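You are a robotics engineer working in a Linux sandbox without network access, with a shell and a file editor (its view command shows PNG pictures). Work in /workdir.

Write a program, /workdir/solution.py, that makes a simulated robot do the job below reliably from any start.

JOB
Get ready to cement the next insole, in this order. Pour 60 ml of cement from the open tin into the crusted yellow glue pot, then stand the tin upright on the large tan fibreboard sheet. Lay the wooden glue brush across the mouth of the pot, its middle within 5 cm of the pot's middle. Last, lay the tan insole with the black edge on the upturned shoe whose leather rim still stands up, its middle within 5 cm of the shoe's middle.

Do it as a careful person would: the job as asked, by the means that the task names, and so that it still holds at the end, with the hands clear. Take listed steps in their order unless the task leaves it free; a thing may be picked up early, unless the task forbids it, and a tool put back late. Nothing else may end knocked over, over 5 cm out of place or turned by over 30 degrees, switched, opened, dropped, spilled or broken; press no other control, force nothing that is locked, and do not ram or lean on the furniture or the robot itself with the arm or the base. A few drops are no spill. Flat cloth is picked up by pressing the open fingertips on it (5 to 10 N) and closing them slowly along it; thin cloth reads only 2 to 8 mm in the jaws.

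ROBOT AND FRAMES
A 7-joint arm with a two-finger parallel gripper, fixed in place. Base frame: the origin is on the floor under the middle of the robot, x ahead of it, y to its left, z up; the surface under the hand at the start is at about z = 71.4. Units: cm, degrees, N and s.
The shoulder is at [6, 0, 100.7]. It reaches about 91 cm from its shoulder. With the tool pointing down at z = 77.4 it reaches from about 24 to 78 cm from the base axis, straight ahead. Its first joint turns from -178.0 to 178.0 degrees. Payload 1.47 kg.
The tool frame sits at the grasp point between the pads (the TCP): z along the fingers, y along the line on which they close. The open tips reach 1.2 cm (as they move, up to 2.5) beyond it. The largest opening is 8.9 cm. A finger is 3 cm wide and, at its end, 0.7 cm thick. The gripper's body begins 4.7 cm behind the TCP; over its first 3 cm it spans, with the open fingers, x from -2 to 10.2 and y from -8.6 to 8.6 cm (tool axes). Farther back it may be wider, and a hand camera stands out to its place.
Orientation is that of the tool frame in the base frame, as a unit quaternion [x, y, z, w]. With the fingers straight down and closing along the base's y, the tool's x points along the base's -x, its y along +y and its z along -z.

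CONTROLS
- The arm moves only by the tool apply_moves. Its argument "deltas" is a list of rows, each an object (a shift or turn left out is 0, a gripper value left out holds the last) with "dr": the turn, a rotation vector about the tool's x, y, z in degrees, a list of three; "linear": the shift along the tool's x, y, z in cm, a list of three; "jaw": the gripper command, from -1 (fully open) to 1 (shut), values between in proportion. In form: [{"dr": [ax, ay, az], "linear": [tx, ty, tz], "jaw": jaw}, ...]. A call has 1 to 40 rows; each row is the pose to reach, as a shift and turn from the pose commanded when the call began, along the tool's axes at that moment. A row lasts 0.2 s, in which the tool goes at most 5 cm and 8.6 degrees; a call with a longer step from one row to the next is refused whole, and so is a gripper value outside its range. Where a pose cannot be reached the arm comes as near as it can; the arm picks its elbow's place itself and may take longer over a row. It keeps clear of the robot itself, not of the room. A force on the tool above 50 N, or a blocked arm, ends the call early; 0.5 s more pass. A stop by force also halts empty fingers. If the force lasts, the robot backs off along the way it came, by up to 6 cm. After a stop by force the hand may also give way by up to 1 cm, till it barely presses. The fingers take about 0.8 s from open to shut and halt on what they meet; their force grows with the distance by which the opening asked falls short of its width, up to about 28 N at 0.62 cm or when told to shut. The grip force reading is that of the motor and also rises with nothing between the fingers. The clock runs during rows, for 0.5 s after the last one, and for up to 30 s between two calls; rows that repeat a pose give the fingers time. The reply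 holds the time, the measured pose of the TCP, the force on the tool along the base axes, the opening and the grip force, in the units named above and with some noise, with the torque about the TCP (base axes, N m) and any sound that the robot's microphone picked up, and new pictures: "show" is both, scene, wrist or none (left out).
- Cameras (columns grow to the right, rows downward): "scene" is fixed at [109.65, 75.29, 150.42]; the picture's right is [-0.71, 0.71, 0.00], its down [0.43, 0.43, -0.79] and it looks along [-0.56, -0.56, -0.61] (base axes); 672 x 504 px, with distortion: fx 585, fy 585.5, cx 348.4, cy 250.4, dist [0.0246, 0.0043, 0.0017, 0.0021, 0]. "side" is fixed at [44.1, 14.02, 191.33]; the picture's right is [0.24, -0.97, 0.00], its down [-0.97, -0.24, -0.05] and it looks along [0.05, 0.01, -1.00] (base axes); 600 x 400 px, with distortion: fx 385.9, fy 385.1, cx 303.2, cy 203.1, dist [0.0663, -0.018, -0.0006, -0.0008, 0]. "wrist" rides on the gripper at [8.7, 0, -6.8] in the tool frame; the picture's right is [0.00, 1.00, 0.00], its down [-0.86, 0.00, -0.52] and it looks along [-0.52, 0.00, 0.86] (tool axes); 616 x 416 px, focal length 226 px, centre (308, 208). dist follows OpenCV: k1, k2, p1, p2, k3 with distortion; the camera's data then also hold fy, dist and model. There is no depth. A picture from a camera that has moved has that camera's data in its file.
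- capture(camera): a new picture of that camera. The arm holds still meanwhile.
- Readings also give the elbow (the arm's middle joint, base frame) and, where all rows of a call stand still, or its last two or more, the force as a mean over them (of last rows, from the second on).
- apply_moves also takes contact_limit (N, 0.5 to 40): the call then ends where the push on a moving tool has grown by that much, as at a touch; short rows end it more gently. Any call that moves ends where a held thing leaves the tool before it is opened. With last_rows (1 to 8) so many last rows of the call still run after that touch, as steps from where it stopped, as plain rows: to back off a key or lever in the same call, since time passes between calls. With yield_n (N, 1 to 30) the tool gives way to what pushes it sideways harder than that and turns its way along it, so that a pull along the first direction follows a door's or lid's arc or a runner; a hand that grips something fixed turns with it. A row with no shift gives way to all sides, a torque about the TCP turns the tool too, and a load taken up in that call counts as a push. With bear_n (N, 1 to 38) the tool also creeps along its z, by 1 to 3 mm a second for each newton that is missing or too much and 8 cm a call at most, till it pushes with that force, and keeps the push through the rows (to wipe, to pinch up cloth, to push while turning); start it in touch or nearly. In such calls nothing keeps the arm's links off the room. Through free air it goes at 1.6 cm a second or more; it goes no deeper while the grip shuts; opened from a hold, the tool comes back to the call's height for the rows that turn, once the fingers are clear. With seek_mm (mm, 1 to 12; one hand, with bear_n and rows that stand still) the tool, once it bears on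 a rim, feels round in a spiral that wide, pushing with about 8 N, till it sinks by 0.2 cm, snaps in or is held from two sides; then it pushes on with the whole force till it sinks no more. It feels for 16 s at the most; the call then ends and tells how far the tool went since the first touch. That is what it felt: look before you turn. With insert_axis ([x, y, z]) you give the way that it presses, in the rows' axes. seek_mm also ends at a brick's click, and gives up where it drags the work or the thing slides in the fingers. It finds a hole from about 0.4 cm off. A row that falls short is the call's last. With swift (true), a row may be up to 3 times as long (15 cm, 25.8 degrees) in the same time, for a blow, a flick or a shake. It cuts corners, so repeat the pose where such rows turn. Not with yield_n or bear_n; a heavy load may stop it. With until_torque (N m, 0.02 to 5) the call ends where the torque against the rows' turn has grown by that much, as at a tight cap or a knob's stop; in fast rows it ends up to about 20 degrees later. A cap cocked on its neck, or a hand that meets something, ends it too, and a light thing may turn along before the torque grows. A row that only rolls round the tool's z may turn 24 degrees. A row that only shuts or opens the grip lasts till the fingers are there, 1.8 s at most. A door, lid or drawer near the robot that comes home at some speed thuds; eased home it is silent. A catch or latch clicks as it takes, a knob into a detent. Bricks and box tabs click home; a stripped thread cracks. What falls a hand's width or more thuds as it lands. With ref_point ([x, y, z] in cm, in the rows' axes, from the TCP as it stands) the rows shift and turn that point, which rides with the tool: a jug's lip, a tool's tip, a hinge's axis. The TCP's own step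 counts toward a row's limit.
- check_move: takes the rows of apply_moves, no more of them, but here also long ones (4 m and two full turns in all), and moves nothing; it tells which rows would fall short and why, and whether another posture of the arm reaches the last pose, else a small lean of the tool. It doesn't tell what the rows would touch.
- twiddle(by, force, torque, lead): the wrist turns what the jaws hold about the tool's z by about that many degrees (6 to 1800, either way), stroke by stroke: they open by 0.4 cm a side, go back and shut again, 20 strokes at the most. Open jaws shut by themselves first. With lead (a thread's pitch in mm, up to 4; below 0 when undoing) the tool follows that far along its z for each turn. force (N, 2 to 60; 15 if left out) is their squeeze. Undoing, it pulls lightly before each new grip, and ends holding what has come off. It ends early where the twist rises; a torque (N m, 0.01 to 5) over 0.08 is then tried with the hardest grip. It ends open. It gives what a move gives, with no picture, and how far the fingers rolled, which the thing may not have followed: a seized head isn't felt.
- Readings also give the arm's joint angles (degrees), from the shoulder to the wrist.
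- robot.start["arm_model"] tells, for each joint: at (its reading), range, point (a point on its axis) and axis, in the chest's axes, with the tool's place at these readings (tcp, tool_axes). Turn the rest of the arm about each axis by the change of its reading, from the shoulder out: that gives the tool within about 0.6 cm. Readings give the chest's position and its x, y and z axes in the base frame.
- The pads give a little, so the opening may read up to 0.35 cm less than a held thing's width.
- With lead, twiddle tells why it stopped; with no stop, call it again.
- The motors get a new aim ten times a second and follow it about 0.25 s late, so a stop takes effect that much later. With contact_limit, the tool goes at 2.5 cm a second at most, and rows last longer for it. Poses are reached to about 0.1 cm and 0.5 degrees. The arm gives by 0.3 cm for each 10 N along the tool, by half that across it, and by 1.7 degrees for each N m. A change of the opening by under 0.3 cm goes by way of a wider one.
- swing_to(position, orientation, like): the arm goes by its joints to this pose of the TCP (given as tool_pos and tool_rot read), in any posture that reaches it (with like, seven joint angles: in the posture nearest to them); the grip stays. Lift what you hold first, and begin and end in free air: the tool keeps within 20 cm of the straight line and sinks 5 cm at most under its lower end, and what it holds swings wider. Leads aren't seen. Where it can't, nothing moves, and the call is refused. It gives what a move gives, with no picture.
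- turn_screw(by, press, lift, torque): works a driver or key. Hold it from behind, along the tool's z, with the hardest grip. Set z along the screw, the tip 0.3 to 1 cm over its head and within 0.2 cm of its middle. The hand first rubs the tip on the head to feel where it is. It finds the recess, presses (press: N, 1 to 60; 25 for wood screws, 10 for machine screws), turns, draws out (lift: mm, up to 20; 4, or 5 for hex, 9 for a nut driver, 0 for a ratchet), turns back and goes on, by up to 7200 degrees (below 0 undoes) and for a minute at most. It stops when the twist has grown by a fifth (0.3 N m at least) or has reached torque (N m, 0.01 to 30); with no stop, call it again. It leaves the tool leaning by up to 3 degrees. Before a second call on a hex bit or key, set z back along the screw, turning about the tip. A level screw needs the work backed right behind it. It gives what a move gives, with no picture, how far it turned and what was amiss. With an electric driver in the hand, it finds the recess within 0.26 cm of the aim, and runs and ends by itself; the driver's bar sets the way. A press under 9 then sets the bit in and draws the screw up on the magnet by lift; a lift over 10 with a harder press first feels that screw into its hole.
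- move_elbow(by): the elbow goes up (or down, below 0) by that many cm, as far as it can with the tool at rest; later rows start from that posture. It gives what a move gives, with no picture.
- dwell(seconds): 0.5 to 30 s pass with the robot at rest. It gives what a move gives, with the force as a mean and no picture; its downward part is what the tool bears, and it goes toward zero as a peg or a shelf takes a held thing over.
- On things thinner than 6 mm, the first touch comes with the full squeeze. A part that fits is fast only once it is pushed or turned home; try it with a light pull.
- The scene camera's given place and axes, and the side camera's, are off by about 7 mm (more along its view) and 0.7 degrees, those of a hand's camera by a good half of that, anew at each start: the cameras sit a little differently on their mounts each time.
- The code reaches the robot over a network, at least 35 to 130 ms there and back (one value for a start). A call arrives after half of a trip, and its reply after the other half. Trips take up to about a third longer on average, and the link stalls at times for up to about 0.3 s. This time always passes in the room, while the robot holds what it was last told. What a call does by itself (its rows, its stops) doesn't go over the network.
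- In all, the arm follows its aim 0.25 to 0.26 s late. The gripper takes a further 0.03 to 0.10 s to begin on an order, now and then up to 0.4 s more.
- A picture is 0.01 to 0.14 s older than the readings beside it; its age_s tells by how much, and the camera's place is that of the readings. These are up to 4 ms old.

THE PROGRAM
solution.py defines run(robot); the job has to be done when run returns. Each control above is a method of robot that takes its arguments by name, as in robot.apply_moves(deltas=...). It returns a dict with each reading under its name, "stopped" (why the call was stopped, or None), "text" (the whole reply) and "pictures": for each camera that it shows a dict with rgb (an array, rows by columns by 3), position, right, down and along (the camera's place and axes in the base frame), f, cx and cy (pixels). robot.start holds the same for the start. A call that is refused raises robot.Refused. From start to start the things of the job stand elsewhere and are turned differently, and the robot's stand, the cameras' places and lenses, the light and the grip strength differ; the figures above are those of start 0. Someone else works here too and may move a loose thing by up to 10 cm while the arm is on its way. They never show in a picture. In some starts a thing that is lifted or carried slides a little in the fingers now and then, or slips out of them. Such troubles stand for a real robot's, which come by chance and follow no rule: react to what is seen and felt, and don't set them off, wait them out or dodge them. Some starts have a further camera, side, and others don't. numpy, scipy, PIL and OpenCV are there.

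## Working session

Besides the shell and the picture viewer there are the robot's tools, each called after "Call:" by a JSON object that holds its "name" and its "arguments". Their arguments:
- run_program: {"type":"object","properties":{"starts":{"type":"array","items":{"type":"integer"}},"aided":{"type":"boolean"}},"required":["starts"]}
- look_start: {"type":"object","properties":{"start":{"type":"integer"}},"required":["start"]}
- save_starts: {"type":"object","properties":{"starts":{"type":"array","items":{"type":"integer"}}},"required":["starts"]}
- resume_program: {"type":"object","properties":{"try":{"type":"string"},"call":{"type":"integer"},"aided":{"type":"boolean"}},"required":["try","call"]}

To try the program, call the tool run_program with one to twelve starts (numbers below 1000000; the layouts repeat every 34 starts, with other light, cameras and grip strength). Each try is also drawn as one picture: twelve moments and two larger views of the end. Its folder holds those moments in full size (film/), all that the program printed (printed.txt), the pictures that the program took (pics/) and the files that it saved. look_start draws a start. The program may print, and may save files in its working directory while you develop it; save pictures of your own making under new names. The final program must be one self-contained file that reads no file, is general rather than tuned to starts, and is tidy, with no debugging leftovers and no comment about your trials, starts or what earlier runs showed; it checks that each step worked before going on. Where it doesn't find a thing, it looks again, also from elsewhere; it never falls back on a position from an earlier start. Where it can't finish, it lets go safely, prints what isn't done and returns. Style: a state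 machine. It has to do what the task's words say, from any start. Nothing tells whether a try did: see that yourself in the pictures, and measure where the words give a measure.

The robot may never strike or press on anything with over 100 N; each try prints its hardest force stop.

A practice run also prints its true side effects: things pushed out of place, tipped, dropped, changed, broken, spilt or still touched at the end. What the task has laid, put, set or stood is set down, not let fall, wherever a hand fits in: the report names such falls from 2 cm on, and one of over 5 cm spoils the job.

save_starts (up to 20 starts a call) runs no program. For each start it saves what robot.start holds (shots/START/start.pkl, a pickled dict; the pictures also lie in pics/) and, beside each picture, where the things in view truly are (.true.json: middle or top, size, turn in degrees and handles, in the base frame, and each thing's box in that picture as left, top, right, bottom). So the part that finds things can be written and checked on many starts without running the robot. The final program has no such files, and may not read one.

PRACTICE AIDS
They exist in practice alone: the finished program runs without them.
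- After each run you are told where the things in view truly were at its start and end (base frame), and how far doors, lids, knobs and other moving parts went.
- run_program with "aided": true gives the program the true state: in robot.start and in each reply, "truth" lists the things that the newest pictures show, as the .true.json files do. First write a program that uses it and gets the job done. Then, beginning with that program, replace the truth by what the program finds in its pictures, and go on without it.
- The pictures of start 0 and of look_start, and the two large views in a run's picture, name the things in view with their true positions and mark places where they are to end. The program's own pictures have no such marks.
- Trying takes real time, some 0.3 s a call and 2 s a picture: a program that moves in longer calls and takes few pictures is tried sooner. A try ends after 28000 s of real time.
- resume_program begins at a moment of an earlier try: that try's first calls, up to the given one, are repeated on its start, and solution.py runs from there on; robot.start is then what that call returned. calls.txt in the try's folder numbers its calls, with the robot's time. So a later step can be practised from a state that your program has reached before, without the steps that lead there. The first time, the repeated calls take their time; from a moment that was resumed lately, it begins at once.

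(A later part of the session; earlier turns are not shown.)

Call:
{"name": "run_program", "arguments": {"starts": [1,2,4,5,6,7,10,12,13,15], "aided": true}}

```text
start 1: the program ran to its end; ended at 261 s after 83 calls; force stops 0; side effects: none; picture: runs/014_start1/film.png
truly, at the start (base frame, cm): cement tin middle [45.4, -13.8, 77.5], turned -158.0 degrees; yellow glue pot middle [47.5, 43.3, 75.3], turned -120.0 degrees; tan fibreboard sheet middle [49.5, 60.6, 72.1], turned -90.0 degrees; glue brush middle [40.9, 9.4, 72.4], turned -90.0 degrees; leather-backed tan insole middle [56.6, 15.0, 75.3], turned -75.0 degrees; cemented black shoe middle [80.0, -2.0, 78.4], turned 90.0 degrees; fibreboard chip middle [48.1, -1.6, 72.1], turned -90.0 degrees; fibreboard sliver middle [51.7, 4.9, 72.1], turned -90.0 degrees; curved fibreboard strip middle [45.3, 15.4, 72.2], turned -90.0 degrees; short fibreboard strip middle [56.7, 4.3, 72.1], turned -90.0 degrees; packet of tacks middle [53.8, 12.0, 72.3], turned -62.0 degrees; lasting pincers middle [59.7, -6.9, 72.7], turned 82.0 degrees; plain tan insole middle [57.9, 15.6, 74.3], turned -102.0 degrees; lasting pincers handle middle [61.1, -5.7, 72.6], turned to 3.9 degrees (shut 0.0, open 32.0); wide fibreboard strip middle [55.3, 16.7, 72.1], turned -90.0 degrees; left stove knob middle [15.7, -28.9, 81.5], turned to 0.0 degrees (shut 0.0, open 150.0)
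truly, at the end (base frame, cm): cement tin middle [49.2, 60.2, 77.7], turned 99.0 degrees; yellow glue pot middle [47.5, 43.3, 75.3], turned -120.0 degrees; tan fibreboard sheet middle [49.5, 60.6, 72.1], turned -90.0 degrees; glue brush middle [47.2, 43.7, 79.0], turned -55.0 degrees; leather-backed tan insole middle [80.0, -2.0, 84.8], turned 90.0 degrees; cemented black shoe middle [80.0, -2.0, 78.4], turned 90.0 degrees; cemented shoe right side margin middle [76.1, 3.1, 83.8], turned to 72.9 degrees (shut 0.0, open 72.0); cemented shoe right waist margin middle [77.6, -3.9, 83.6], turned to 71.6 degrees (shut 0.0, open 72.0); cemented shoe right quarter margin middle [77.2, -10.4, 83.6], turned to 71.0 degrees (shut 0.0, open 72.0); cemented shoe right toe margin middle [76.7, 9.0, 83.9], turned to 72.0 degrees (shut 0.0, open 72.0); cemented shoe left waist margin middle [83.3, -3.9, 83.6], turned to 72.0 degrees (shut 0.0, open 72.0); cemented shoe right heel corner margin middle [77.6, -14.5, 83.6], turned to 72.0 degrees (shut 0.0, open 72.0); cemented shoe left side margin middle [84.2, 3.1, 83.8], turned to 72.1 degrees (shut 0.0, open 72.0); cemented shoe left quarter margin middle [83.0, -10.4, 83.6], turned to 72.0 degrees (shut 0.0, open 72.0); cemented shoe toe tip margin middle [79.7, 11.9, 83.9], turned to 72.0 degrees (shut 0.0, open 72.0); cemented shoe left toe margin middle [82.8, 9.0, 83.9], turned to 71.6 degrees (shut 0.0, open 72.0)
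truly, parts that move: lasting pincers handle turns from 0 (shut) to 32 (open) degrees: 3.9 at the start, 3.9 to 3.9 on the way, 3.9 at the end; left stove knob turns from 0 (shut) to 150 (open) degrees: 0 at the start, 0 to 0 on the way, 0 at the end; lighter button slides from 0 (shut) to 4 (open) mm: -0 at the start, -0 to -0 on the way, -0 at the end; cemented shoe right side margin turns from 0 (shut) to 72 (open) degrees: 72 at the start, 72 to 72.9 on the way, 72.9 at the end; cemented shoe right toe margin turns from 0 (shut) to 72 (open) degrees: 72 at the start, 72 to 72 on the way, 72 at the end; tack pulling nippers handle turns from 0 (shut) to 32 (open) degrees: 4 at the start, 4 to 4 on the way, 4 at the end; cemented shoe right quarter margin turns from 0 (shut) to 72 (open) degrees: 72 at the start, 71 to 72 on the way, 71 at the end; cemented shoe right heel corner margin turns from 0 (shut) to 72 (open) degrees: 72 at the start, 72 to 72 on the way, 72 at the end

start 2: the program ran to its end; ended at 264 s after 79 calls; force stops 0; side effects: none; picture: runs/014_start2/film.png
truly, at the start (base frame, cm): cement tin middle [45.8, -19.1, 77.5], turned 113.0 degrees; yellow glue pot middle [47.5, 38.3, 75.3], turned -120.0 degrees; tan fibreboard sheet middle [49.5, 55.6, 72.1], turned -90.0 degrees; glue brush middle [40.9, 4.4, 72.4], turned -90.0 degrees; leather-backed tan insole middle [56.6, 10.0, 75.3], turned -75.0 degrees; cemented black shoe middle [80.0, -7.0, 78.4], turned 90.0 degrees; curved fibreboard strip middle [45.3, 10.4, 72.2], turned -90.0 degrees; fibreboard sliver middle [51.7, -0.1, 72.1], turned -90.0 degrees; fibreboard chip middle [48.1, -6.6, 72.1], turned -90.0 degrees; packet of tacks middle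 [53.8, 7.0, 72.3], turned -62.0 degrees; plain tan insole middle [57.9, 10.6, 74.3], turned -102.0 degrees; bent red copper wire middle [50.4, 19.5, 72.3], turned -89.0 degrees; short fibreboard strip middle [56.7, -0.7, 72.1], turned -90.0 degrees; wide fibreboard strip middle [55.3, 11.7, 72.1], turned -90.0 degrees; black 28 cm right-foot rubber sole middle [60.5, 15.2, 74.6], turned -36.0 degrees; lighter button middle [47.4, 23.1, 72.6], slid to -0.0 (shut 0.0, open 0.4)
truly, at the end (base frame, cm): cement tin middle [49.3, 55.4, 77.7], turned 7.0 degrees; yellow glue pot middle [47.5, 38.3, 75.3], turned -120.0 degrees; tan fibreboard sheet middle [49.5, 55.6, 72.1], turned -90.0 degrees; glue brush middle [47.5, 38.4, 79.0], turned -53.0 degrees; leather-backed tan insole middle [80.0, -7.5, 84.2], turned 91.0 degrees; cemented black shoe middle [80.0, -7.0, 78.4], turned 90.0 degrees; cemented shoe right side margin middle [76.1, -1.9, 83.8], turned to 74.4 degrees (shut 0.0, open 72.0); cemented shoe right waist margin middle [77.6, -8.9, 83.6], turned to 70.6 degrees (shut 0.0, open 72.0); cemented shoe right toe margin middle [76.7, 4.0, 83.9], turned to 72.0 degrees (shut 0.0, open 72.0); cemented shoe right quarter margin middle [77.2, -15.4, 83.6], turned to 71.9 degrees (shut 0.0, open 72.0); cemented shoe left waist margin middle [83.3, -8.9, 83.6], turned to 72.0 degrees (shut 0.0, open 72.0); cemented shoe left side margin middle [84.2, -1.9, 83.8], turned to 72.0 degrees (shut 0.0, open 72.0); cemented shoe right heel corner margin middle [77.6, -19.5, 83.6], turned to 72.1 degrees (shut 0.0, open 72.0); cemented shoe toe tip margin middle [79.7, 6.9, 83.9], turned to 71.9 degrees (shut 0.0, open 72.0); cemented shoe left toe margin middle [82.8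, 4.0, 83.9], turned to 73.3 degrees (shut 0.0, open 72.0); cemented shoe left quarter margin middle [83.0, -15.4, 83.6], turned to 71.9 degrees (shut 0.0, open 72.0)
truly, parts that move: lighter button slides from 0 (shut) to 4 (open) mm: -0 at the start, -0 to -0 on the way, -0 at the end; cemented shoe right side margin turns from 0 (shut) to 72 (open) degrees: 72 at the start, 72 to 74.4 on the way, 74.4 at the end; cemented shoe right toe margin turns from 0 (shut) to 72 (open) degrees: 72 at the start, 72 to 72 on the way, 72 at the end; lasting pincers handle turns from 0 (shut) to 32 (open) degrees: 3.9 at the start, 3.9 to 3.9 on the way, 3.9 at the end; left stove knob turns from 0 (shut) to 150 (open) degrees: 0 at the start, 0 to 0 on the way, 0 at the end; tack pulling nippers handle turns from 0 (shut) to 32 (open) degrees: 4 at the start, 4 to 4 on the way, 4 at the end; cemented shoe right quarter margin turns from 0 (shut) to 72 (open) degrees: 72 at the start, 71.9 to 72 on the way, 71.9 at the end; cemented shoe right heel corner margin turns from 0 (shut) to 72 (open) degrees: 72 at the start, 72 to 72.1 on the way, 72.1 at the end

start 4: the program ran to its end; ended at 261 s after 78 calls; force stops 0; side effects: none; picture: runs/014_start4/film.png
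truly, at the start (base frame, cm): cement tin middle [50.2, -21.7, 77.5], turned -42.0 degrees; yellow glue pot middle [52.5, 38.3, 75.3], turned -120.0 degrees; tan fibreboard sheet middle [54.5, 55.6, 72.1], turned -90.0 degrees; glue brush middle [45.9, 4.4, 72.4], turned -90.0 degrees; leather-backed tan insole middle [61.6, 10.0, 75.3], turned -75.0 degrees; cemented black shoe middle [85.0, -7.0, 78.4], turned 90.0 degrees; fibreboard chip middle [53.1, -6.6, 72.1], turned -90.0 degrees; left stove knob middle [20.7, -33.9, 81.5], turned to 0.0 degrees (shut 0.0, open 150.0); fibreboard sliver middle [56.7, -0.1, 72.1], turned -90.0 degrees; lasting pincers middle [64.7, -11.9, 72.7], turned 82.0 degrees; lasting pincers handle middle [66.1, -10.7, 72.6], turned to 3.9 degrees (shut 0.0, open 32.0); short fibreboard strip middle [61.7, -0.7, 72.1], turned -90.0 degrees; curved fibreboard strip middle [50.3, 10.4, 72.2], turned -90.0 degrees; tack pulling nippers middle [58.0, -38.8, 72.7], turned 95.0 degrees; packet of tacks middle [58.8, 7.0, 72.3], turned -62.0 degrees
truly, at the end (base frame, cm): cement tin middle [54.4, 55.6, 77.7], turned -148.0 degrees; yellow glue pot middle [52.5, 38.3, 75.3], turned -120.0 degrees; tan fibreboard sheet middle [54.5, 55.6, 72.1], turned -90.0 degrees; glue brush middle [52.2, 38.8, 79.0], turned -51.0 degrees; leather-backed tan insole middle [85.4, -7.3, 84.9], turned 88.0 degrees; cemented black shoe middle [85.0, -7.0, 78.4], turned 90.0 degrees; cemented shoe right side margin middle [81.1, -1.9, 83.8], turned to 72.1 degrees (shut 0.0, open 72.0); cemented shoe right waist margin middle [82.6, -8.9, 83.6], turned to 70.0 degrees (shut 0.0, open 72.0); cemented shoe right toe margin middle [81.7, 4.0, 83.9],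 turned to 72.0 degrees (shut 0.0, open 72.0); cemented shoe right quarter margin middle [82.2, -15.4, 83.6], turned to 72.0 degrees (shut 0.0, open 72.0); cemented shoe left waist margin middle [88.3, -8.9, 83.6], turned to 72.0 degrees (shut 0.0, open 72.0); cemented shoe left side margin middle [89.2, -1.9, 83.8], turned to 73.0 degrees (shut 0.0, open 72.0); cemented shoe right heel corner margin middle [82.6, -19.5, 83.6], turned to 72.0 degrees (shut 0.0, open 72.0); cemented shoe toe tip margin middle [84.7, 6.9, 83.9], turned to 72.0 degrees (shut 0.0, open 72.0); cemented shoe left toe margin middle [87.8, 4.0, 83.9], turned to 72.0 degrees (shut 0.0, open 72.0); cemented shoe left quarter margin middle [88.0, -15.4, 83.6], turned to 72.0 degrees (shut 0.0, open 72.0)
truly, parts that move: left stove knob turns from 0 (shut) to 150 (open) degrees: 0 at the start, 0 to 0 on the way, 0 at the end; lasting pincers handle turns from 0 (shut) to 32 (open) degrees: 3.9 at the start, 3.9 to 3.9 on the way, 3.9 at the end; lighter button slides from 0 (shut) to 4 (open) mm: -0 at the start, -0 to -0 on the way, -0 at the end; tack pulling nippers handle turns from 0 (shut) to 32 (open) degrees: 4 at the start, 4 to 4 on the way, 4 at the end; cemented shoe right heel corner margin turns from 0 (shut) to 72 (open) degrees: 72 at the start, 72 to 72 on the way, 72 at the end; cemented shoe right quarter margin turns from 0 (shut) to 72 (open) degrees: 72 at the start, 72 to 72 on the way, 72 at the end; cemented shoe right side margin turns from 0 (shut) to 72 (open) degrees: 72 at the start, 66.2 to 72.1 on the way, 72.1 at the end; cemented shoe right toe margin turns from 0 (shut) to 72 (open) degrees: 72 at the start, 72 to 72 on the way, 72 at the end

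start 5: the program ran to its end; ended at 264 s after 82 calls; force stops 0; side effects: none; picture: runs/014_start5/film.png
truly, at the start (base frame, cm): cement tin middle [53.7, -18.0, 77.5], turned 0.0 degrees; yellow glue pot middle [52.5, 43.3, 75.3], turned -120.0 degrees; tan fibreboard sheet middle [54.5, 60.6, 72.1], turned -90.0 degrees; glue brush middle [45.9, 9.4, 72.4], turned -90.0 degrees; leather-backed tan insole middle [61.6, 15.0, 75.3], turned -75.0 degrees; cemented black shoe middle [85.0, -2.0, 78.4], turned 90.0 degrees; red wire end middle [48.5, 36.1, 72.1], turned -90.0 degrees; blue lighter middle [51.8, 31.5, 72.5], turned -70.0 degrees; lighter button middle [52.4, 28.1, 72.6], slid to -0.0 (shut 0.0, open 0.4); clear plastic bag middle [58.9, 37.2, 73.2]; bent red copper wire middle [55.4, 24.5, 72.3], turned -89.0 degrees
truly, at the end (base frame, cm): cement tin middle [52.6, 58.1, 77.7], turned -113.0 degrees; yellow glue pot middle [52.5, 43.3, 75.3], turned -120.0 degrees; tan fibreboard sheet middle [54.5, 60.6, 72.1], turned -90.0 degrees; glue brush middle [52.1, 44.0, 79.0], turned -54.0 degrees; leather-backed tan insole middle [85.4, -2.3, 84.9], turned 87.0 degrees; cemented black shoe middle [85.0, -2.0, 78.4], turned 90.0 degrees; cemented shoe right side margin middle [81.1, 3.1, 83.8], turned to 69.3 degrees (shut 0.0, open 72.0); cemented shoe right waist margin middle [82.6, -3.9, 83.6], turned to 69.4 degrees (shut 0.0, open 72.0); cemented shoe right quarter margin middle [82.2, -10.4, 83.6], turned to 72.0 degrees (shut 0.0, open 72.0); cemented shoe right toe margin middle [81.7, 9.0, 83.9], turned to 72.0 degrees (shut 0.0, open 72.0); cemented shoe left waist margin middle [88.3, -3.9, 83.6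], turned to 72.0 degrees (shut 0.0, open 72.0); cemented shoe right heel corner margin middle [82.6, -14.5, 83.6], turned to 71.7 degrees (shut 0.0, open 72.0); cemented shoe left quarter margin middle [88.0, -10.4, 83.6], turned to 71.9 degrees (shut 0.0, open 72.0); cemented shoe toe tip margin middle [84.7, 11.9, 83.9], turned to 71.9 degrees (shut 0.0, open 72.0); cemented shoe heel back margin middle [85.0, -16.0, 83.6], turned to 72.0 degrees (shut 0.0, open 72.0); cemented shoe left heel corner margin middle [87.4, -14.5, 83.6], turned to 72.0 degrees (shut 0.0, open 72.0)
truly, parts that move: lighter button slides from 0 (shut) to 4 (open) mm: -0 at the start, -0 to -0 on the way, -0 at the end; lasting pincers handle turns from 0 (shut) to 32 (open) degrees: 3.9 at the start, 3.9 to 3.9 on the way, 3.9 at the end; left stove knob turns from 0 (shut) to 150 (open) degrees: 0 at the start, 0 to 0 on the way, 0 at the end; cemented shoe right quarter margin turns from 0 (shut) to 72 (open) degrees: 72 at the start, 72 to 72 on the way, 72 at the end; tack pulling nippers handle turns from 0 (shut) to 32 (open) degrees: 4 at the start, 4 to 4 on the way, 4 at the end; cemented shoe right heel corner margin turns from 0 (shut) to 72 (open) degrees: 72 at the start, 71.7 to 72 on the way, 71.7 at the end; cemented shoe heel back margin turns from 0 (shut) to 72 (open) degrees: 72 at the start, 72 to 72 on the way, 72 at the end; cemented shoe right waist margin turns from 0 (shut) to 72 (open) degrees: 72 at the start, 69.4 to 72 on the way, 69.4 at the end

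start 6: the program ran to its end; ended at 263 s after 81 calls; force stops 0; side effects: none; picture: runs/014_start6/film.png
truly, at the start (base frame, cm): cement tin middle [49.9, -4.9, 77.5], turned -84.0 degrees; yellow glue pot middle [52.5, 48.3, 75.3], turned -120.0 degrees; tan fibreboard sheet middle [54.5, 65.6, 72.1], turned -90.0 degrees; glue brush middle [45.9, 14.4, 72.4], turned -90.0 degrees; leather-backed tan insole middle [61.6, 20.0, 75.3], turned -75.0 degrees; cemented black shoe middle [85.0, 3.0, 78.4], turned 90.0 degrees; red wire end middle [48.5, 41.1, 72.1], turned -90.0 degrees; blue lighter middle [51.8, 36.5, 72.5], turned -70.0 degrees; lighter button middle [52.4, 33.1, 72.6], slid to -0.0 (shut 0.0, open 0.4); curved fibreboard strip middle [50.3, 20.4, 72.2], turned -90.0 degrees
truly, at the end (base frame, cm): cement tin middle [51.9, 62.2, 77.7], turned 160.0 degrees; yellow glue pot middle [52.5, 48.3, 75.3], turned -120.0 degrees; tan fibreboard sheet middle [54.5, 65.6, 72.1], turned -90.0 degrees; glue brush middle [52.8, 48.2, 79.0], turned -54.0 degrees; leather-backed tan insole middle [85.4, 2.6, 84.9], turned 89.0 degrees; cemented black shoe middle [85.0, 3.0, 78.4], turned 90.0 degrees; cemented shoe right side margin middle [81.1, 8.1, 83.8], turned to 70.0 degrees (shut 0.0, open 72.0); cemented shoe right waist margin middle [82.6, 1.1, 83.6], turned to 70.5 degrees (shut 0.0, open 72.0); cemented shoe right quarter margin middle [82.2, -5.4, 83.6], turned to 71.9 degrees (shut 0.0, open 72.0); cemented shoe right toe margin middle [81.7, 14.0, 83.9], turned to 72.0 degrees (shut 0.0, open 72.0); cemented shoe left waist margin middle [88.3, 1.1, 83.6], turned to 72.0 degrees (shut 0.0, open 72.0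); cemented shoe right heel corner margin middle [82.6, -9.5, 83.6], turned to 72.0 degrees (shut 0.0, open 72.0); cemented shoe heel back margin middle [85.0, -11.0, 83.6], turned to 72.0 degrees (shut 0.0, open 72.0); cemented shoe toe tip margin middle [84.7, 16.9, 83.9], turned to 71.9 degrees (shut 0.0, open 72.0); lasting pincers handle middle [66.1, -0.7, 72.6], turned to 3.9 degrees (shut 0.0, open 32.0); lasting pincers middle [64.7, -1.9, 72.7], turned 82.0 degrees
truly, parts that move: lighter button slides from 0 (shut) to 4 (open) mm: -0 at the start, -0 to -0 on the way, -0 at the end; lasting pincers handle turns from 0 (shut) to 32 (open) degrees: 3.9 at the start, 3.9 to 3.9 on the way, 3.9 at the end; left stove knob turns from 0 (shut) to 150 (open) degrees: 0 at the start, 0 to 0 on the way, 0 at the end; tack pulling nippers handle turns from 0 (shut) to 32 (open) degrees: 4 at the start, 4 to 4 on the way, 4 at the end; cemented shoe right quarter margin turns from 0 (shut) to 72 (open) degrees: 72 at the start, 71.9 to 72 on the way, 71.9 at the end; cemented shoe right heel corner margin turns from 0 (shut) to 72 (open) degrees: 72 at the start, 72 to 72 on the way, 72 at the end; cemented shoe right waist margin turns from 0 (shut) to 72 (open) degrees: 72 at the start, 70.5 to 72 on the way, 70.5 at the end; cemented shoe right side margin turns from 0 (shut) to 72 (open) degrees: 72 at the start, 66.2 to 72 on the way, 70 at the end

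start 7: the program ran to its end; ended at 257 s after 78 calls; force stops 0; side effects: none; picture: runs/014_start7/film.png
truly, at the start (base frame, cm): cement tin middle [50.5, -13.2, 77.5], turned 152.0 degrees; yellow glue pot middle [52.5, 43.3, 75.3], turned -120.0 degrees; tan fibreboard sheet middle [54.5, 60.6, 72.1], turned -90.0 degrees; glue brush middle [45.9, 9.4, 72.4], turned -90.0 degrees; leather-backed tan insole middle [61.6, 15.0, 75.3], turned -75.0 degrees; cemented black shoe middle [85.0, -2.0, 78.4], turned 90.0 degrees; curved fibreboard strip middle [50.3, 15.4, 72.2], turned -90.0 degrees; lighter button middle [52.4, 28.1, 72.6], slid to -0.0 (shut 0.0, open 0.4); bent red copper wire middle [55.4, 24.5, 72.3], turned -89.0 degrees; blue lighter middle [51.8, 31.5, 72.5], turned -70.0 degrees; red wire end middle [48.5, 36.1, 72.1], turned -90.0 degrees; black 28 cm right-foot rubber sole middle [65.5, 20.2, 74.6], turned -36.0 degrees; plain tan insole middle [62.9, 15.6, 74.3], turned -102.0 degrees; packet of tacks middle [58.8, 12.0, 72.3], turned -62.0 degrees; wide fibreboard strip middle [60.3, 16.7, 72.1], turned -90.0 degrees; fibreboard sliver middle [56.7, 4.9, 72.1], turned -90.0 degrees
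truly, at the end (base frame, cm): cement tin middle [52.8, 58.4, 77.7], turned 36.0 degrees; yellow glue pot middle [52.5, 43.3, 75.3], turned -120.0 degrees; tan fibreboard sheet middle [54.5, 60.6, 72.1], turned -90.0 degrees; glue brush middle [52.3, 43.9, 79.0], turned -53.0 degrees; leather-backed tan insole middle [85.5, -2.3, 84.9], turned 88.0 degrees; cemented black shoe middle [85.0, -2.0, 78.4], turned 90.0 degrees; cemented shoe right side margin middle [81.1, 3.1, 83.8], turned to 74.4 degrees (shut 0.0, open 72.0); cemented shoe right waist margin middle [82.5, -3.9, 83.6], turned to 76.1 degrees (shut 0.0, open 72.0); cemented shoe right quarter margin middle [82.1, -10.4, 83.6], turned to 77.7 degrees (shut 0.0, open 72.0); cemented shoe right toe margin middle [81.7, 9.0, 83.9], turned to 72.0 degrees (shut 0.0, open 72.0); cemented shoe left waist margin middle [88.3, -3.9, 83.6], turned to 73.0 degrees (shut 0.0, open 72.0); cemented shoe right heel corner margin middle [82.6, -14.5, 83.6], turned to 72.0 degrees (shut 0.0, open 72.0); cemented shoe left side margin middle [89.2, 3.1, 83.8], turned to 73.3 degrees (shut 0.0, open 72.0); cemented shoe left quarter margin middle [88.1, -10.4, 83.6], turned to 75.0 degrees (shut 0.0, open 72.0); cemented shoe toe tip margin middle [84.7, 11.9, 83.9], turned to 72.0 degrees (shut 0.0, open 72.0); cemented shoe left toe margin middle [87.8, 9.0, 83.9], turned to 72.2 degrees (shut 0.0, open 72.0)
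truly, parts that move: lighter button slides from 0 (shut) to 4 (open) mm: -0 at the start, -0 to -0 on the way, -0 at the end; lasting pincers handle turns from 0 (shut) to 32 (open) degrees: 3.9 at the start, 3.9 to 3.9 on the way, 3.9 at the end; left stove knob turns from 0 (shut) to 150 (open) degrees: 0 at the start, 0 to 0 on the way, 0 at the end; tack pulling nippers handle turns from 0 (shut) to 32 (open) degrees: 4 at the start, 4 to 4 on the way, 4 at the end; cemented shoe right quarter margin turns from 0 (shut) to 72 (open) degrees: 72 at the start, 72 to 77.7 on the way, 77.7 at the end; cemented shoe right heel corner margin turns from 0 (shut) to 72 (open) degrees: 72 at the start, 72 to 72 on the way, 72 at the end; cemented shoe right waist margin turns from 0 (shut) to 72 (open) degrees: 72 at the start, 72 to 86.2 on the way, 76.1 at the end; cemented shoe right side margin turns from 0 (shut) to 72 (open) degrees: 72 at the start, 72 to 77.6 on the way, 74.4 at the end

start 10: the program ran to its end; ended at 5 s after 3 calls; force stops 0; side effects: none; picture: runs/014_start10/film.png
truly, at the start (base frame, cm): cement tin middle [44.0, -13.6, 77.6], turned 173.0 degrees; yellow glue pot middle [47.5, 48.3, 75.3], turned -120.0 degrees; tan fibreboard sheet middle [49.5, 65.6, 72.1], turned -90.0 degrees; glue brush middle [40.9, 14.4, 72.4], turned -90.0 degrees; leather-backed tan insole middle [56.6, 20.0, 75.3], turned -75.0 degrees; cemented black shoe middle [80.0, 3.0, 78.4], turned 90.0 degrees; fibreboard chip middle [48.1, 3.4, 72.1], turned -90.0 degrees; lasting pincers middle [59.7, -1.9, 72.7], turned 82.0 degrees; fibreboard sliver middle [51.7, 9.9, 72.1], turned -90.0 degrees; lasting pincers handle middle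 [61.1, -0.7, 72.6], turned to 3.9 degrees (shut 0.0, open 32.0); short fibreboard strip middle [56.7, 9.3, 72.1], turned -90.0 degrees; cemented shoe right quarter margin middle [77.2, -5.4, 83.6], turned to 72.0 degrees (shut 0.0, open 72.0); cemented shoe right heel corner margin middle [77.6, -9.5, 83.6], turned to 72.0 degrees (shut 0.0, open 72.0); packet of tacks middle [53.8, 17.0, 72.3], turned -62.0 degrees; cemented shoe right waist margin middle [77.6, 1.1, 83.6], turned to 72.0 degrees (shut 0.0, open 72.0); cemented shoe right side margin middle [76.1, 8.1, 83.8], turned to 72.0 degrees (shut 0.0, open 72.0)
truly, at the end (base frame, cm): cement tin middle [44.0, -13.6, 77.6], turned 173.0 degrees; yellow glue pot middle [47.5, 48.3, 75.3], turned -120.0 degrees; tan fibreboard sheet middle [49.5, 65.6, 72.1], turned -90.0 degrees; glue brush middle [40.9, 14.4, 72.4], turned -90.0 degrees; leather-backed tan insole middle [56.6, 20.0, 75.3], turned -75.0 degrees; cemented black shoe middle [80.0, 3.0, 78.4], turned 90.0 degrees; curved fibreboard strip middle [45.3, 20.4, 72.2], turned -90.0 degrees; fibreboard sliver middle [51.7, 9.9, 72.1], turned -90.0 degrees; fibreboard chip middle [48.1, 3.4, 72.1], turned -90.0 degrees; packet of tacks middle [53.8, 17.0, 72.3], turned -62.0 degrees; plain tan insole middle [57.9, 20.6, 74.3], turned -102.0 degrees; short fibreboard strip middle [56.7, 9.3, 72.1], turned -90.0 degrees; bent red copper wire middle [50.4, 29.5, 72.3], turned -89.0 degrees; wide fibreboard strip middle [55.3, 21.7, 72.1], turned -90.0 degrees; black 28 cm right-foot rubber sole middle [60.5, 25.2, 74.6], turned -36.0 degrees; lighter button middle [47.4, 33.1, 72.6], slid to -0.0 (shut 0.0, open 0.4)
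truly, parts that move: lasting pincers handle turns from 0 (shut) to 32 (open) degrees: 3.9 at the start, 3.9 to 3.9 on the way, 3.9 at the end; cemented shoe right quarter margin turns from 0 (shut) to 72 (open) degrees: 72 at the start, 72 to 72 on the way, 72 at the end; cemented shoe right heel corner margin turns from 0 (shut) to 72 (open) degrees: 72 at the start, 72 to 72 on the way, 72 at the end; cemented shoe right waist margin turns from 0 (shut) to 72 (open) degrees: 72 at the start, 72 to 72 on the way, 72 at the end; cemented shoe right side margin turns from 0 (shut) to 72 (open) degrees: 72 at the start, 72 to 72 on the way, 72 at the end; left stove knob turns from 0 (shut) to 150 (open) degrees: 0 at the start, 0 to 0 on the way, 0 at the end; lighter button slides from 0 (shut) to 4 (open) mm: -0 at the start, -0 to -0 on the way, -0 at the end

start 12: the program ran to its end; ended at 174 s after 52 calls; force stops 0; side effects: none; picture: runs/014_start12/film.png
truly, at the start (base frame, cm): cement tin middle [30.9, -45.9, 77.6], turned -91.0 degrees; yellow glue pot middle [71.2, -10.0, 75.3], turned -165.0 degrees; tan fibreboard sheet middle [85.0, 0.8, 72.1], turned -135.0 degrees; glue brush middle [42.6, -29.3, 72.4], turned -135.0 degrees; leather-backed tan insole middle [57.7, -36.4, 75.3], turned -120.0 degrees; cemented black shoe middle [62.2, -65.0, 78.4], turned 45.0 degrees
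truly, at the end (base frame, cm): cement tin middle [81.4, 0.8, 77.7], turned 156.0 degrees; yellow glue pot middle [71.2, -10.0, 75.3], turned -165.0 degrees; tan fibreboard sheet middle [84.9, 0.8, 72.1], turned -135.0 degrees; glue brush middle [42.3, -29.7, 72.4], turned -135.0 degrees; leather-backed tan insole middle [57.7, -36.4, 75.3], turned -120.0 degrees; cemented black shoe middle [62.2, -65.0, 78.4], turned 45.0 degrees; shoe tack middle [47.6, -32.0, 72.2], turned -125.0 degrees; shoe tack middle [42.6, -36.3, 72.2], turned 25.0 degrees; curved fibreboard strip middle [49.9, -28.2, 72.2], turned -135.0 degrees; fibreboard sliver middle [47.1, -40.2, 72.1], turned -135.0 degrees; fibreboard chip middle [39.9, -42.2, 72.1], turned -135.0 degrees; packet of tacks middle [53.6, -36.6, 72.3], turned -107.0 degrees; short fibreboard strip middle [50.2, -44.0, 72.1], turned -135.0 degrees; wide fibreboard strip middle [58.0, -34.3, 72.1], turned -135.0 degrees; plain tan insole middle [59.1, -37.0, 74.3], turned -147.0 degrees; black 28 cm right-foot rubber sole middle [64.1, -35.6, 74.6], turned -81.0 degrees
truly, parts that move: lighter button slides from 0 (shut) to 4 (open) mm: -0 at the start, -0 to -0 on the way, -0 at the end; left stove knob turns from 0 (shut) to 150 (open) degrees: 0 at the start, 0 to 0 on the way, 0 at the end; lasting pincers handle turns from 0 (shut) to 32 (open) degrees: 3.9 at the start, 3.9 to 3.9 on the way, 3.9 at the end; cemented shoe right quarter margin turns from 0 (shut) to 72 (open) degrees: 72 at the start, 72 to 72 on the way, 72 at the end; tack pulling nippers handle turns from 0 (shut) to 32 (open) degrees: 4 at the start, 4 to 4 on the way, 4 at the end; cemented shoe right heel corner margin turns from 0 (shut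) to 72 (open) degrees: 72 at the start, 72 to 72 on the way, 72 at the end; cemented shoe right waist margin turns from 0 (shut) to 72 (open) degrees: 72 at the start, 72 to 72 on the way, 72 at the end

start 13: the program ran to its end; ended at 257 s after 79 calls; force stops 0; side effects: none; picture: runs/014_start13/film.png
truly, at the start (base frame, cm): cement tin middle [56.6, 10.7, 77.5], turned -149.0 degrees; yellow glue pot middle [13.5, 53.5, 75.3], turned -75.0 degrees; tan fibreboard sheet middle [2.7, 67.3, 72.1], turned -45.0 degrees; glue brush middle [32.9, 24.9, 72.4], turned -45.0 degrees; leather-backed tan insole middle [40.0, 40.1, 75.3], turned -30.0 degrees; cemented black shoe middle [68.5, 44.6, 78.4], turned 135.0 degrees; red wire end middle [15.8, 45.7, 72.1], turned -45.0 degrees; blue lighter middle [21.4, 44.8, 72.5], turned -25.0 degrees; lighter button middle [24.2, 42.8, 72.6], slid to -0.0 (shut 0.0, open 0.4); clear plastic bag middle [22.3, 53.8, 73.2]; bent red copper wire middle [28.9, 42.4, 72.3], turned -44.0 degrees; curved fibreboard strip middle [31.7, 32.3, 72.2], turned -45.0 degrees; black 28 cm right-foot rubber sole middle [39.1, 46.5, 74.6], turned 9.0 degrees
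truly, at the end (base frame, cm): cement tin middle [2.8, 67.1, 77.7], turned 112.0 degrees; yellow glue pot middle [13.5, 53.5, 75.3], turned -75.0 degrees; tan fibreboard sheet middle [2.7, 67.3, 72.1], turned -45.0 degrees; glue brush middle [12.8, 53.6, 79.0], turned -9.0 degrees; leather-backed tan insole middle [68.6, 44.7, 84.8], turned 135.0 degrees; cemented black shoe middle [68.5, 44.6, 78.4], turned 135.0 degrees; cemented shoe right side margin middle [62.2, 45.4, 83.8], turned to 72.6 degrees (shut 0.0, open 72.0); cemented shoe right waist margin middle [68.2, 41.6, 83.6], turned to 71.4 degrees (shut 0.0, open 72.0); cemented shoe right toe margin middle [58.4, 50.0, 83.9], turned to 72.0 degrees (shut 0.0, open 72.0); cemented shoe right quarter margin middle [72.6, 36.6, 83.6], turned to 70.9 degrees (shut 0.0, open 72.0); cemented shoe left waist margin middle [72.3, 45.6, 83.6], turned to 72.0 degrees (shut 0.0, open 72.0); cemented shoe left side margin middle [67.9, 51.1, 83.8], turned to 72.1 degrees (shut 0.0, open 72.0); cemented shoe toe tip margin middle [58.5, 54.2, 83.9], turned to 72.0 degrees (shut 0.0, open 72.0); cemented shoe right heel corner margin middle [75.7, 34.0, 83.6], turned to 72.0 degrees (shut 0.0, open 72.0); cemented shoe left quarter margin middle [76.7, 40.8, 83.6], turned to 73.4 degrees (shut 0.0, open 72.0); cemented shoe heel back margin middle [78.4, 34.7, 83.6], turned to 72.0 degrees (shut 0.0, open 72.0)
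truly, parts that move: lighter button slides from 0 (shut) to 4 (open) mm: -0 at the start, -0 to -0 on the way, -0 at the end; lasting pincers handle turns from 0 (shut) to 32 (open) degrees: 3.9 at the start, 3.9 to 3.9 on the way, 3.9 at the end; cemented shoe right side margin turns from 0 (shut) to 72 (open) degrees: 72 at the start, 71 to 72.6 on the way, 72.6 at the end; cemented shoe right waist margin turns from 0 (shut) to 72 (open) degrees: 72 at the start, 71.4 to 72 on the way, 71.4 at the end; tack pulling nippers handle turns from 0 (shut) to 32 (open) degrees: 4 at the start, 4 to 4 on the way, 4 at the end; cemented shoe right heel corner margin turns from 0 (shut) to 72 (open) degrees: 72 at the start, 72 to 72 on the way, 72 at the end; cemented shoe right quarter margin turns from 0 (shut) to 72 (open) degrees: 72 at the start, 70.9 to 72 on the way, 70.9 at the end; cemented shoe heel back margin turns from 0 (shut) to 72 (open) degrees: 72 at the start, 72 to 72 on the way, 72 at the end

start 15: the program ran to its end; ended at 9 s after 3 calls; force stops 0; side effects: none; picture: runs/014_start15/film.png
truly, at the start (base frame, cm): cement tin middle [51.3, -9.5, 77.5], turned 19.0 degrees; yellow glue pot middle [52.5, 48.3, 75.3], turned -120.0 degrees; tan fibreboard sheet middle [54.5, 65.6, 72.1], turned -90.0 degrees; glue brush middle [45.9, 14.4, 72.4], turned -90.0 degrees; leather-backed tan insole middle [61.6, 20.0, 75.3], turned -75.0 degrees; cemented black shoe middle [85.0, 3.0, 78.4], turned 90.0 degrees; left stove knob middle [20.7, -23.9, 81.5], turned to 0.0 degrees (shut 0.0, open 150.0); fibreboard chip middle [53.1, 3.4, 72.1], turned -90.0 degrees; fibreboard sliver middle [56.7, 9.9, 72.1], turned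 -90.0 degrees
truly, at the end (base frame, cm): cement tin middle [51.3, -9.5, 77.5], turned 19.0 degrees; yellow glue pot middle [52.5, 48.3, 75.3], turned -120.0 degrees; tan fibreboard sheet middle [54.5, 65.6, 72.1], turned -90.0 degrees; glue brush middle [45.9, 14.4, 72.4], turned -90.0 degrees; leather-backed tan insole middle [61.6, 20.0, 75.3], turned -75.0 degrees; cemented black shoe middle [85.0, 3.0, 78.4], turned 90.0 degrees; red wire end middle [48.5, 41.1, 72.1], turned -90.0 degrees; blue lighter middle [51.8, 36.5, 72.5], turned -70.0 degrees; lighter button middle [52.4, 33.1, 72.6], slid to -0.0 (shut 0.0, open 0.4); curved fibreboard strip middle [50.3, 20.4, 72.2], turned -90.0 degrees
truly, parts that move: left stove knob turns from 0 (shut) to 150 (open) degrees: 0 at the start, 0 to 0 on the way, 0 at the end; lasting pincers handle turns from 0 (shut) to 32 (open) degrees: 3.9 at the start, 3.9 to 3.9 on the way, 3.9 at the end; lighter button slides from 0 (shut) to 4 (open) mm: -0 at the start, -0 to -0 on the way, -0 at the end
```

```bash
cd /workdir; for d in runs/014*; do echo $d; grep -E "MOVED|TROUBLE|Error|^ml|^w0" $d/log.txt | tr '\n' ';'; grep STOP $d/log.txt | grep -v -i "contact\|touch"; grep -E "tin up" $d/log.txt | cut -c45-; done
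```

```text
runs/014_start1
w0 2.6;ml 45;STOP stopped in row 7: the force on the tool changed by as much as was asked; the commanded pose now lies on the row's line, as far along as the tool got
STOP stopped in row 5: the force on the tool changed by as much as was asked; the commanded pose now lies on the row's line, as far along as the tool got
STOP stopped in row 7: the force on the tool changed by as much as was asked; the commanded pose now lies on the row's line, as far along as the tool got
, -85] 0.8 27.7 in hand [0.03, -2.66, 6.13] tilt 1 yaw 131
runs/014_start10
runs/014_start12
w0 2.59;ml 40;TROUBLE the arm was stopped: stopped in row 9: the held thing left the tool; the commanded pose is now the measured one;STOP stopped in row 7: the force on the tool changed by as much as was asked; the commanded pose now lies on the row's line, as far along as the tool got
STOP stopped in row 5: the force on the tool changed by as much as was asked; the commanded pose now lies on the row's line, as far along as the tool got
STOP stopped in row 9: the held thing left the tool; the commanded pose is now the measured one
69, -78] 0.84 22.1 in hand [0.03, -2.67, 6.15] tilt 1 yaw -118
runs/014_start13
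w0 2.68;ml 50;STOP stopped in row 6: the force on the tool changed by as much as was asked; the commanded pose now lies on the row's line, as far along as the tool got
STOP stopped in row 5: the force on the tool changed by as much as was asked; the commanded pose now lies on the row's line, as far along as the tool got
STOP stopped in row 6: the force on the tool changed by as much as was asked; the commanded pose now lies on the row's line, as far along as the tool got
 -97] 0.78 27.0 in hand [0.02, -2.62, 6.19] tilt 1 yaw 108
runs/014_start15
TROUBLE the arm fell short of its aim;runs/014_start2
w0 2.65;ml 62;STOP stopped in row 6: the force on the tool changed by as much as was asked; the commanded pose now lies on the row's line, as far along as the tool got
STOP stopped in row 4: the force on the tool changed by as much as was asked; the commanded pose now lies on the row's line, as far along as the tool got
STOP stopped in row 6: the force on the tool changed by as much as was asked; the commanded pose now lies on the row's line, as far along as the tool got
STOP stopped in row 6: the force on the tool changed by as much as was asked; the commanded pose now lies on the row's line, as far along as the tool got
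-91] 0.8 21.2 in hand [0.0, -2.66, 6.25] tilt 1 yaw 47
runs/014_start4
w0 2.6;ml 36;STOP stopped in row 6: the force on the tool changed by as much as was asked; the commanded pose now lies on the row's line, as far along as the tool got
STOP stopped in row 5: the force on the tool changed by as much as was asked; the commanded pose now lies on the row's line, as far along as the tool got
STOP stopped in row 7: the force on the tool changed by as much as was asked; the commanded pose now lies on the row's line, as far along as the tool got
-96] 0.8 27.9 in hand [-0.01, -2.66, 6.07] tilt 2 yaw -106
runs/014_start5
w0 2.66;ml 58;STOP stopped in row 6: the force on the tool changed by as much as was asked; the commanded pose now lies on the row's line, as far along as the tool got
STOP stopped in row 5: the force on the tool changed by as much as was asked; the commanded pose now lies on the row's line, as far along as the tool got
STOP stopped in row 7: the force on the tool changed by as much as was asked; the commanded pose now lies on the row's line, as far along as the tool got
STOP stopped in row 5: the force on the tool changed by as much as was asked; the commanded pose now lies on the row's line, as far along as the tool got
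, -92] 0.8 27.8 in hand [0.05, -2.68, 6.16] tilt 1 yaw -73
runs/014_start6
w0 2.7;ml 56;STOP stopped in row 7: the force on the tool changed by as much as was asked; the commanded pose now lies on the row's line, as far along as the tool got
STOP stopped in row 5: the force on the tool changed by as much as was asked; the commanded pose now lies on the row's line, as far along as the tool got
STOP stopped in row 7: the force on the tool changed by as much as was asked; the commanded pose now lies on the row's line, as far along as the tool got
STOP stopped in row 4: the force on the tool changed by as much as was asked; the commanded pose now lies on the row's line, as far along as the tool got
90] 0.81 28.0 in hand [-0.04, -2.68, 6.18] tilt 1 yaw -169
runs/014_start7
w0 2.63;ml 48;STOP stopped in row 4: the force on the tool changed by as much as was asked; the commanded pose now lies on the row's line, as far along as the tool got
STOP stopped in row 5: the force on the tool changed by as much as was asked; the commanded pose now lies on the row's line, as far along as the tool got
STOP stopped in row 7: the force on the tool changed by as much as was asked; the commanded pose now lies on the row's line, as far along as the tool got
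STOP stopped in row 6: the force on the tool changed by as much as was asked; the commanded pose now lies on the row's line, as far along as the tool got
91] 0.74 28.3 in hand [0.06, -2.56, 6.27] tilt 0 yaw 75
```

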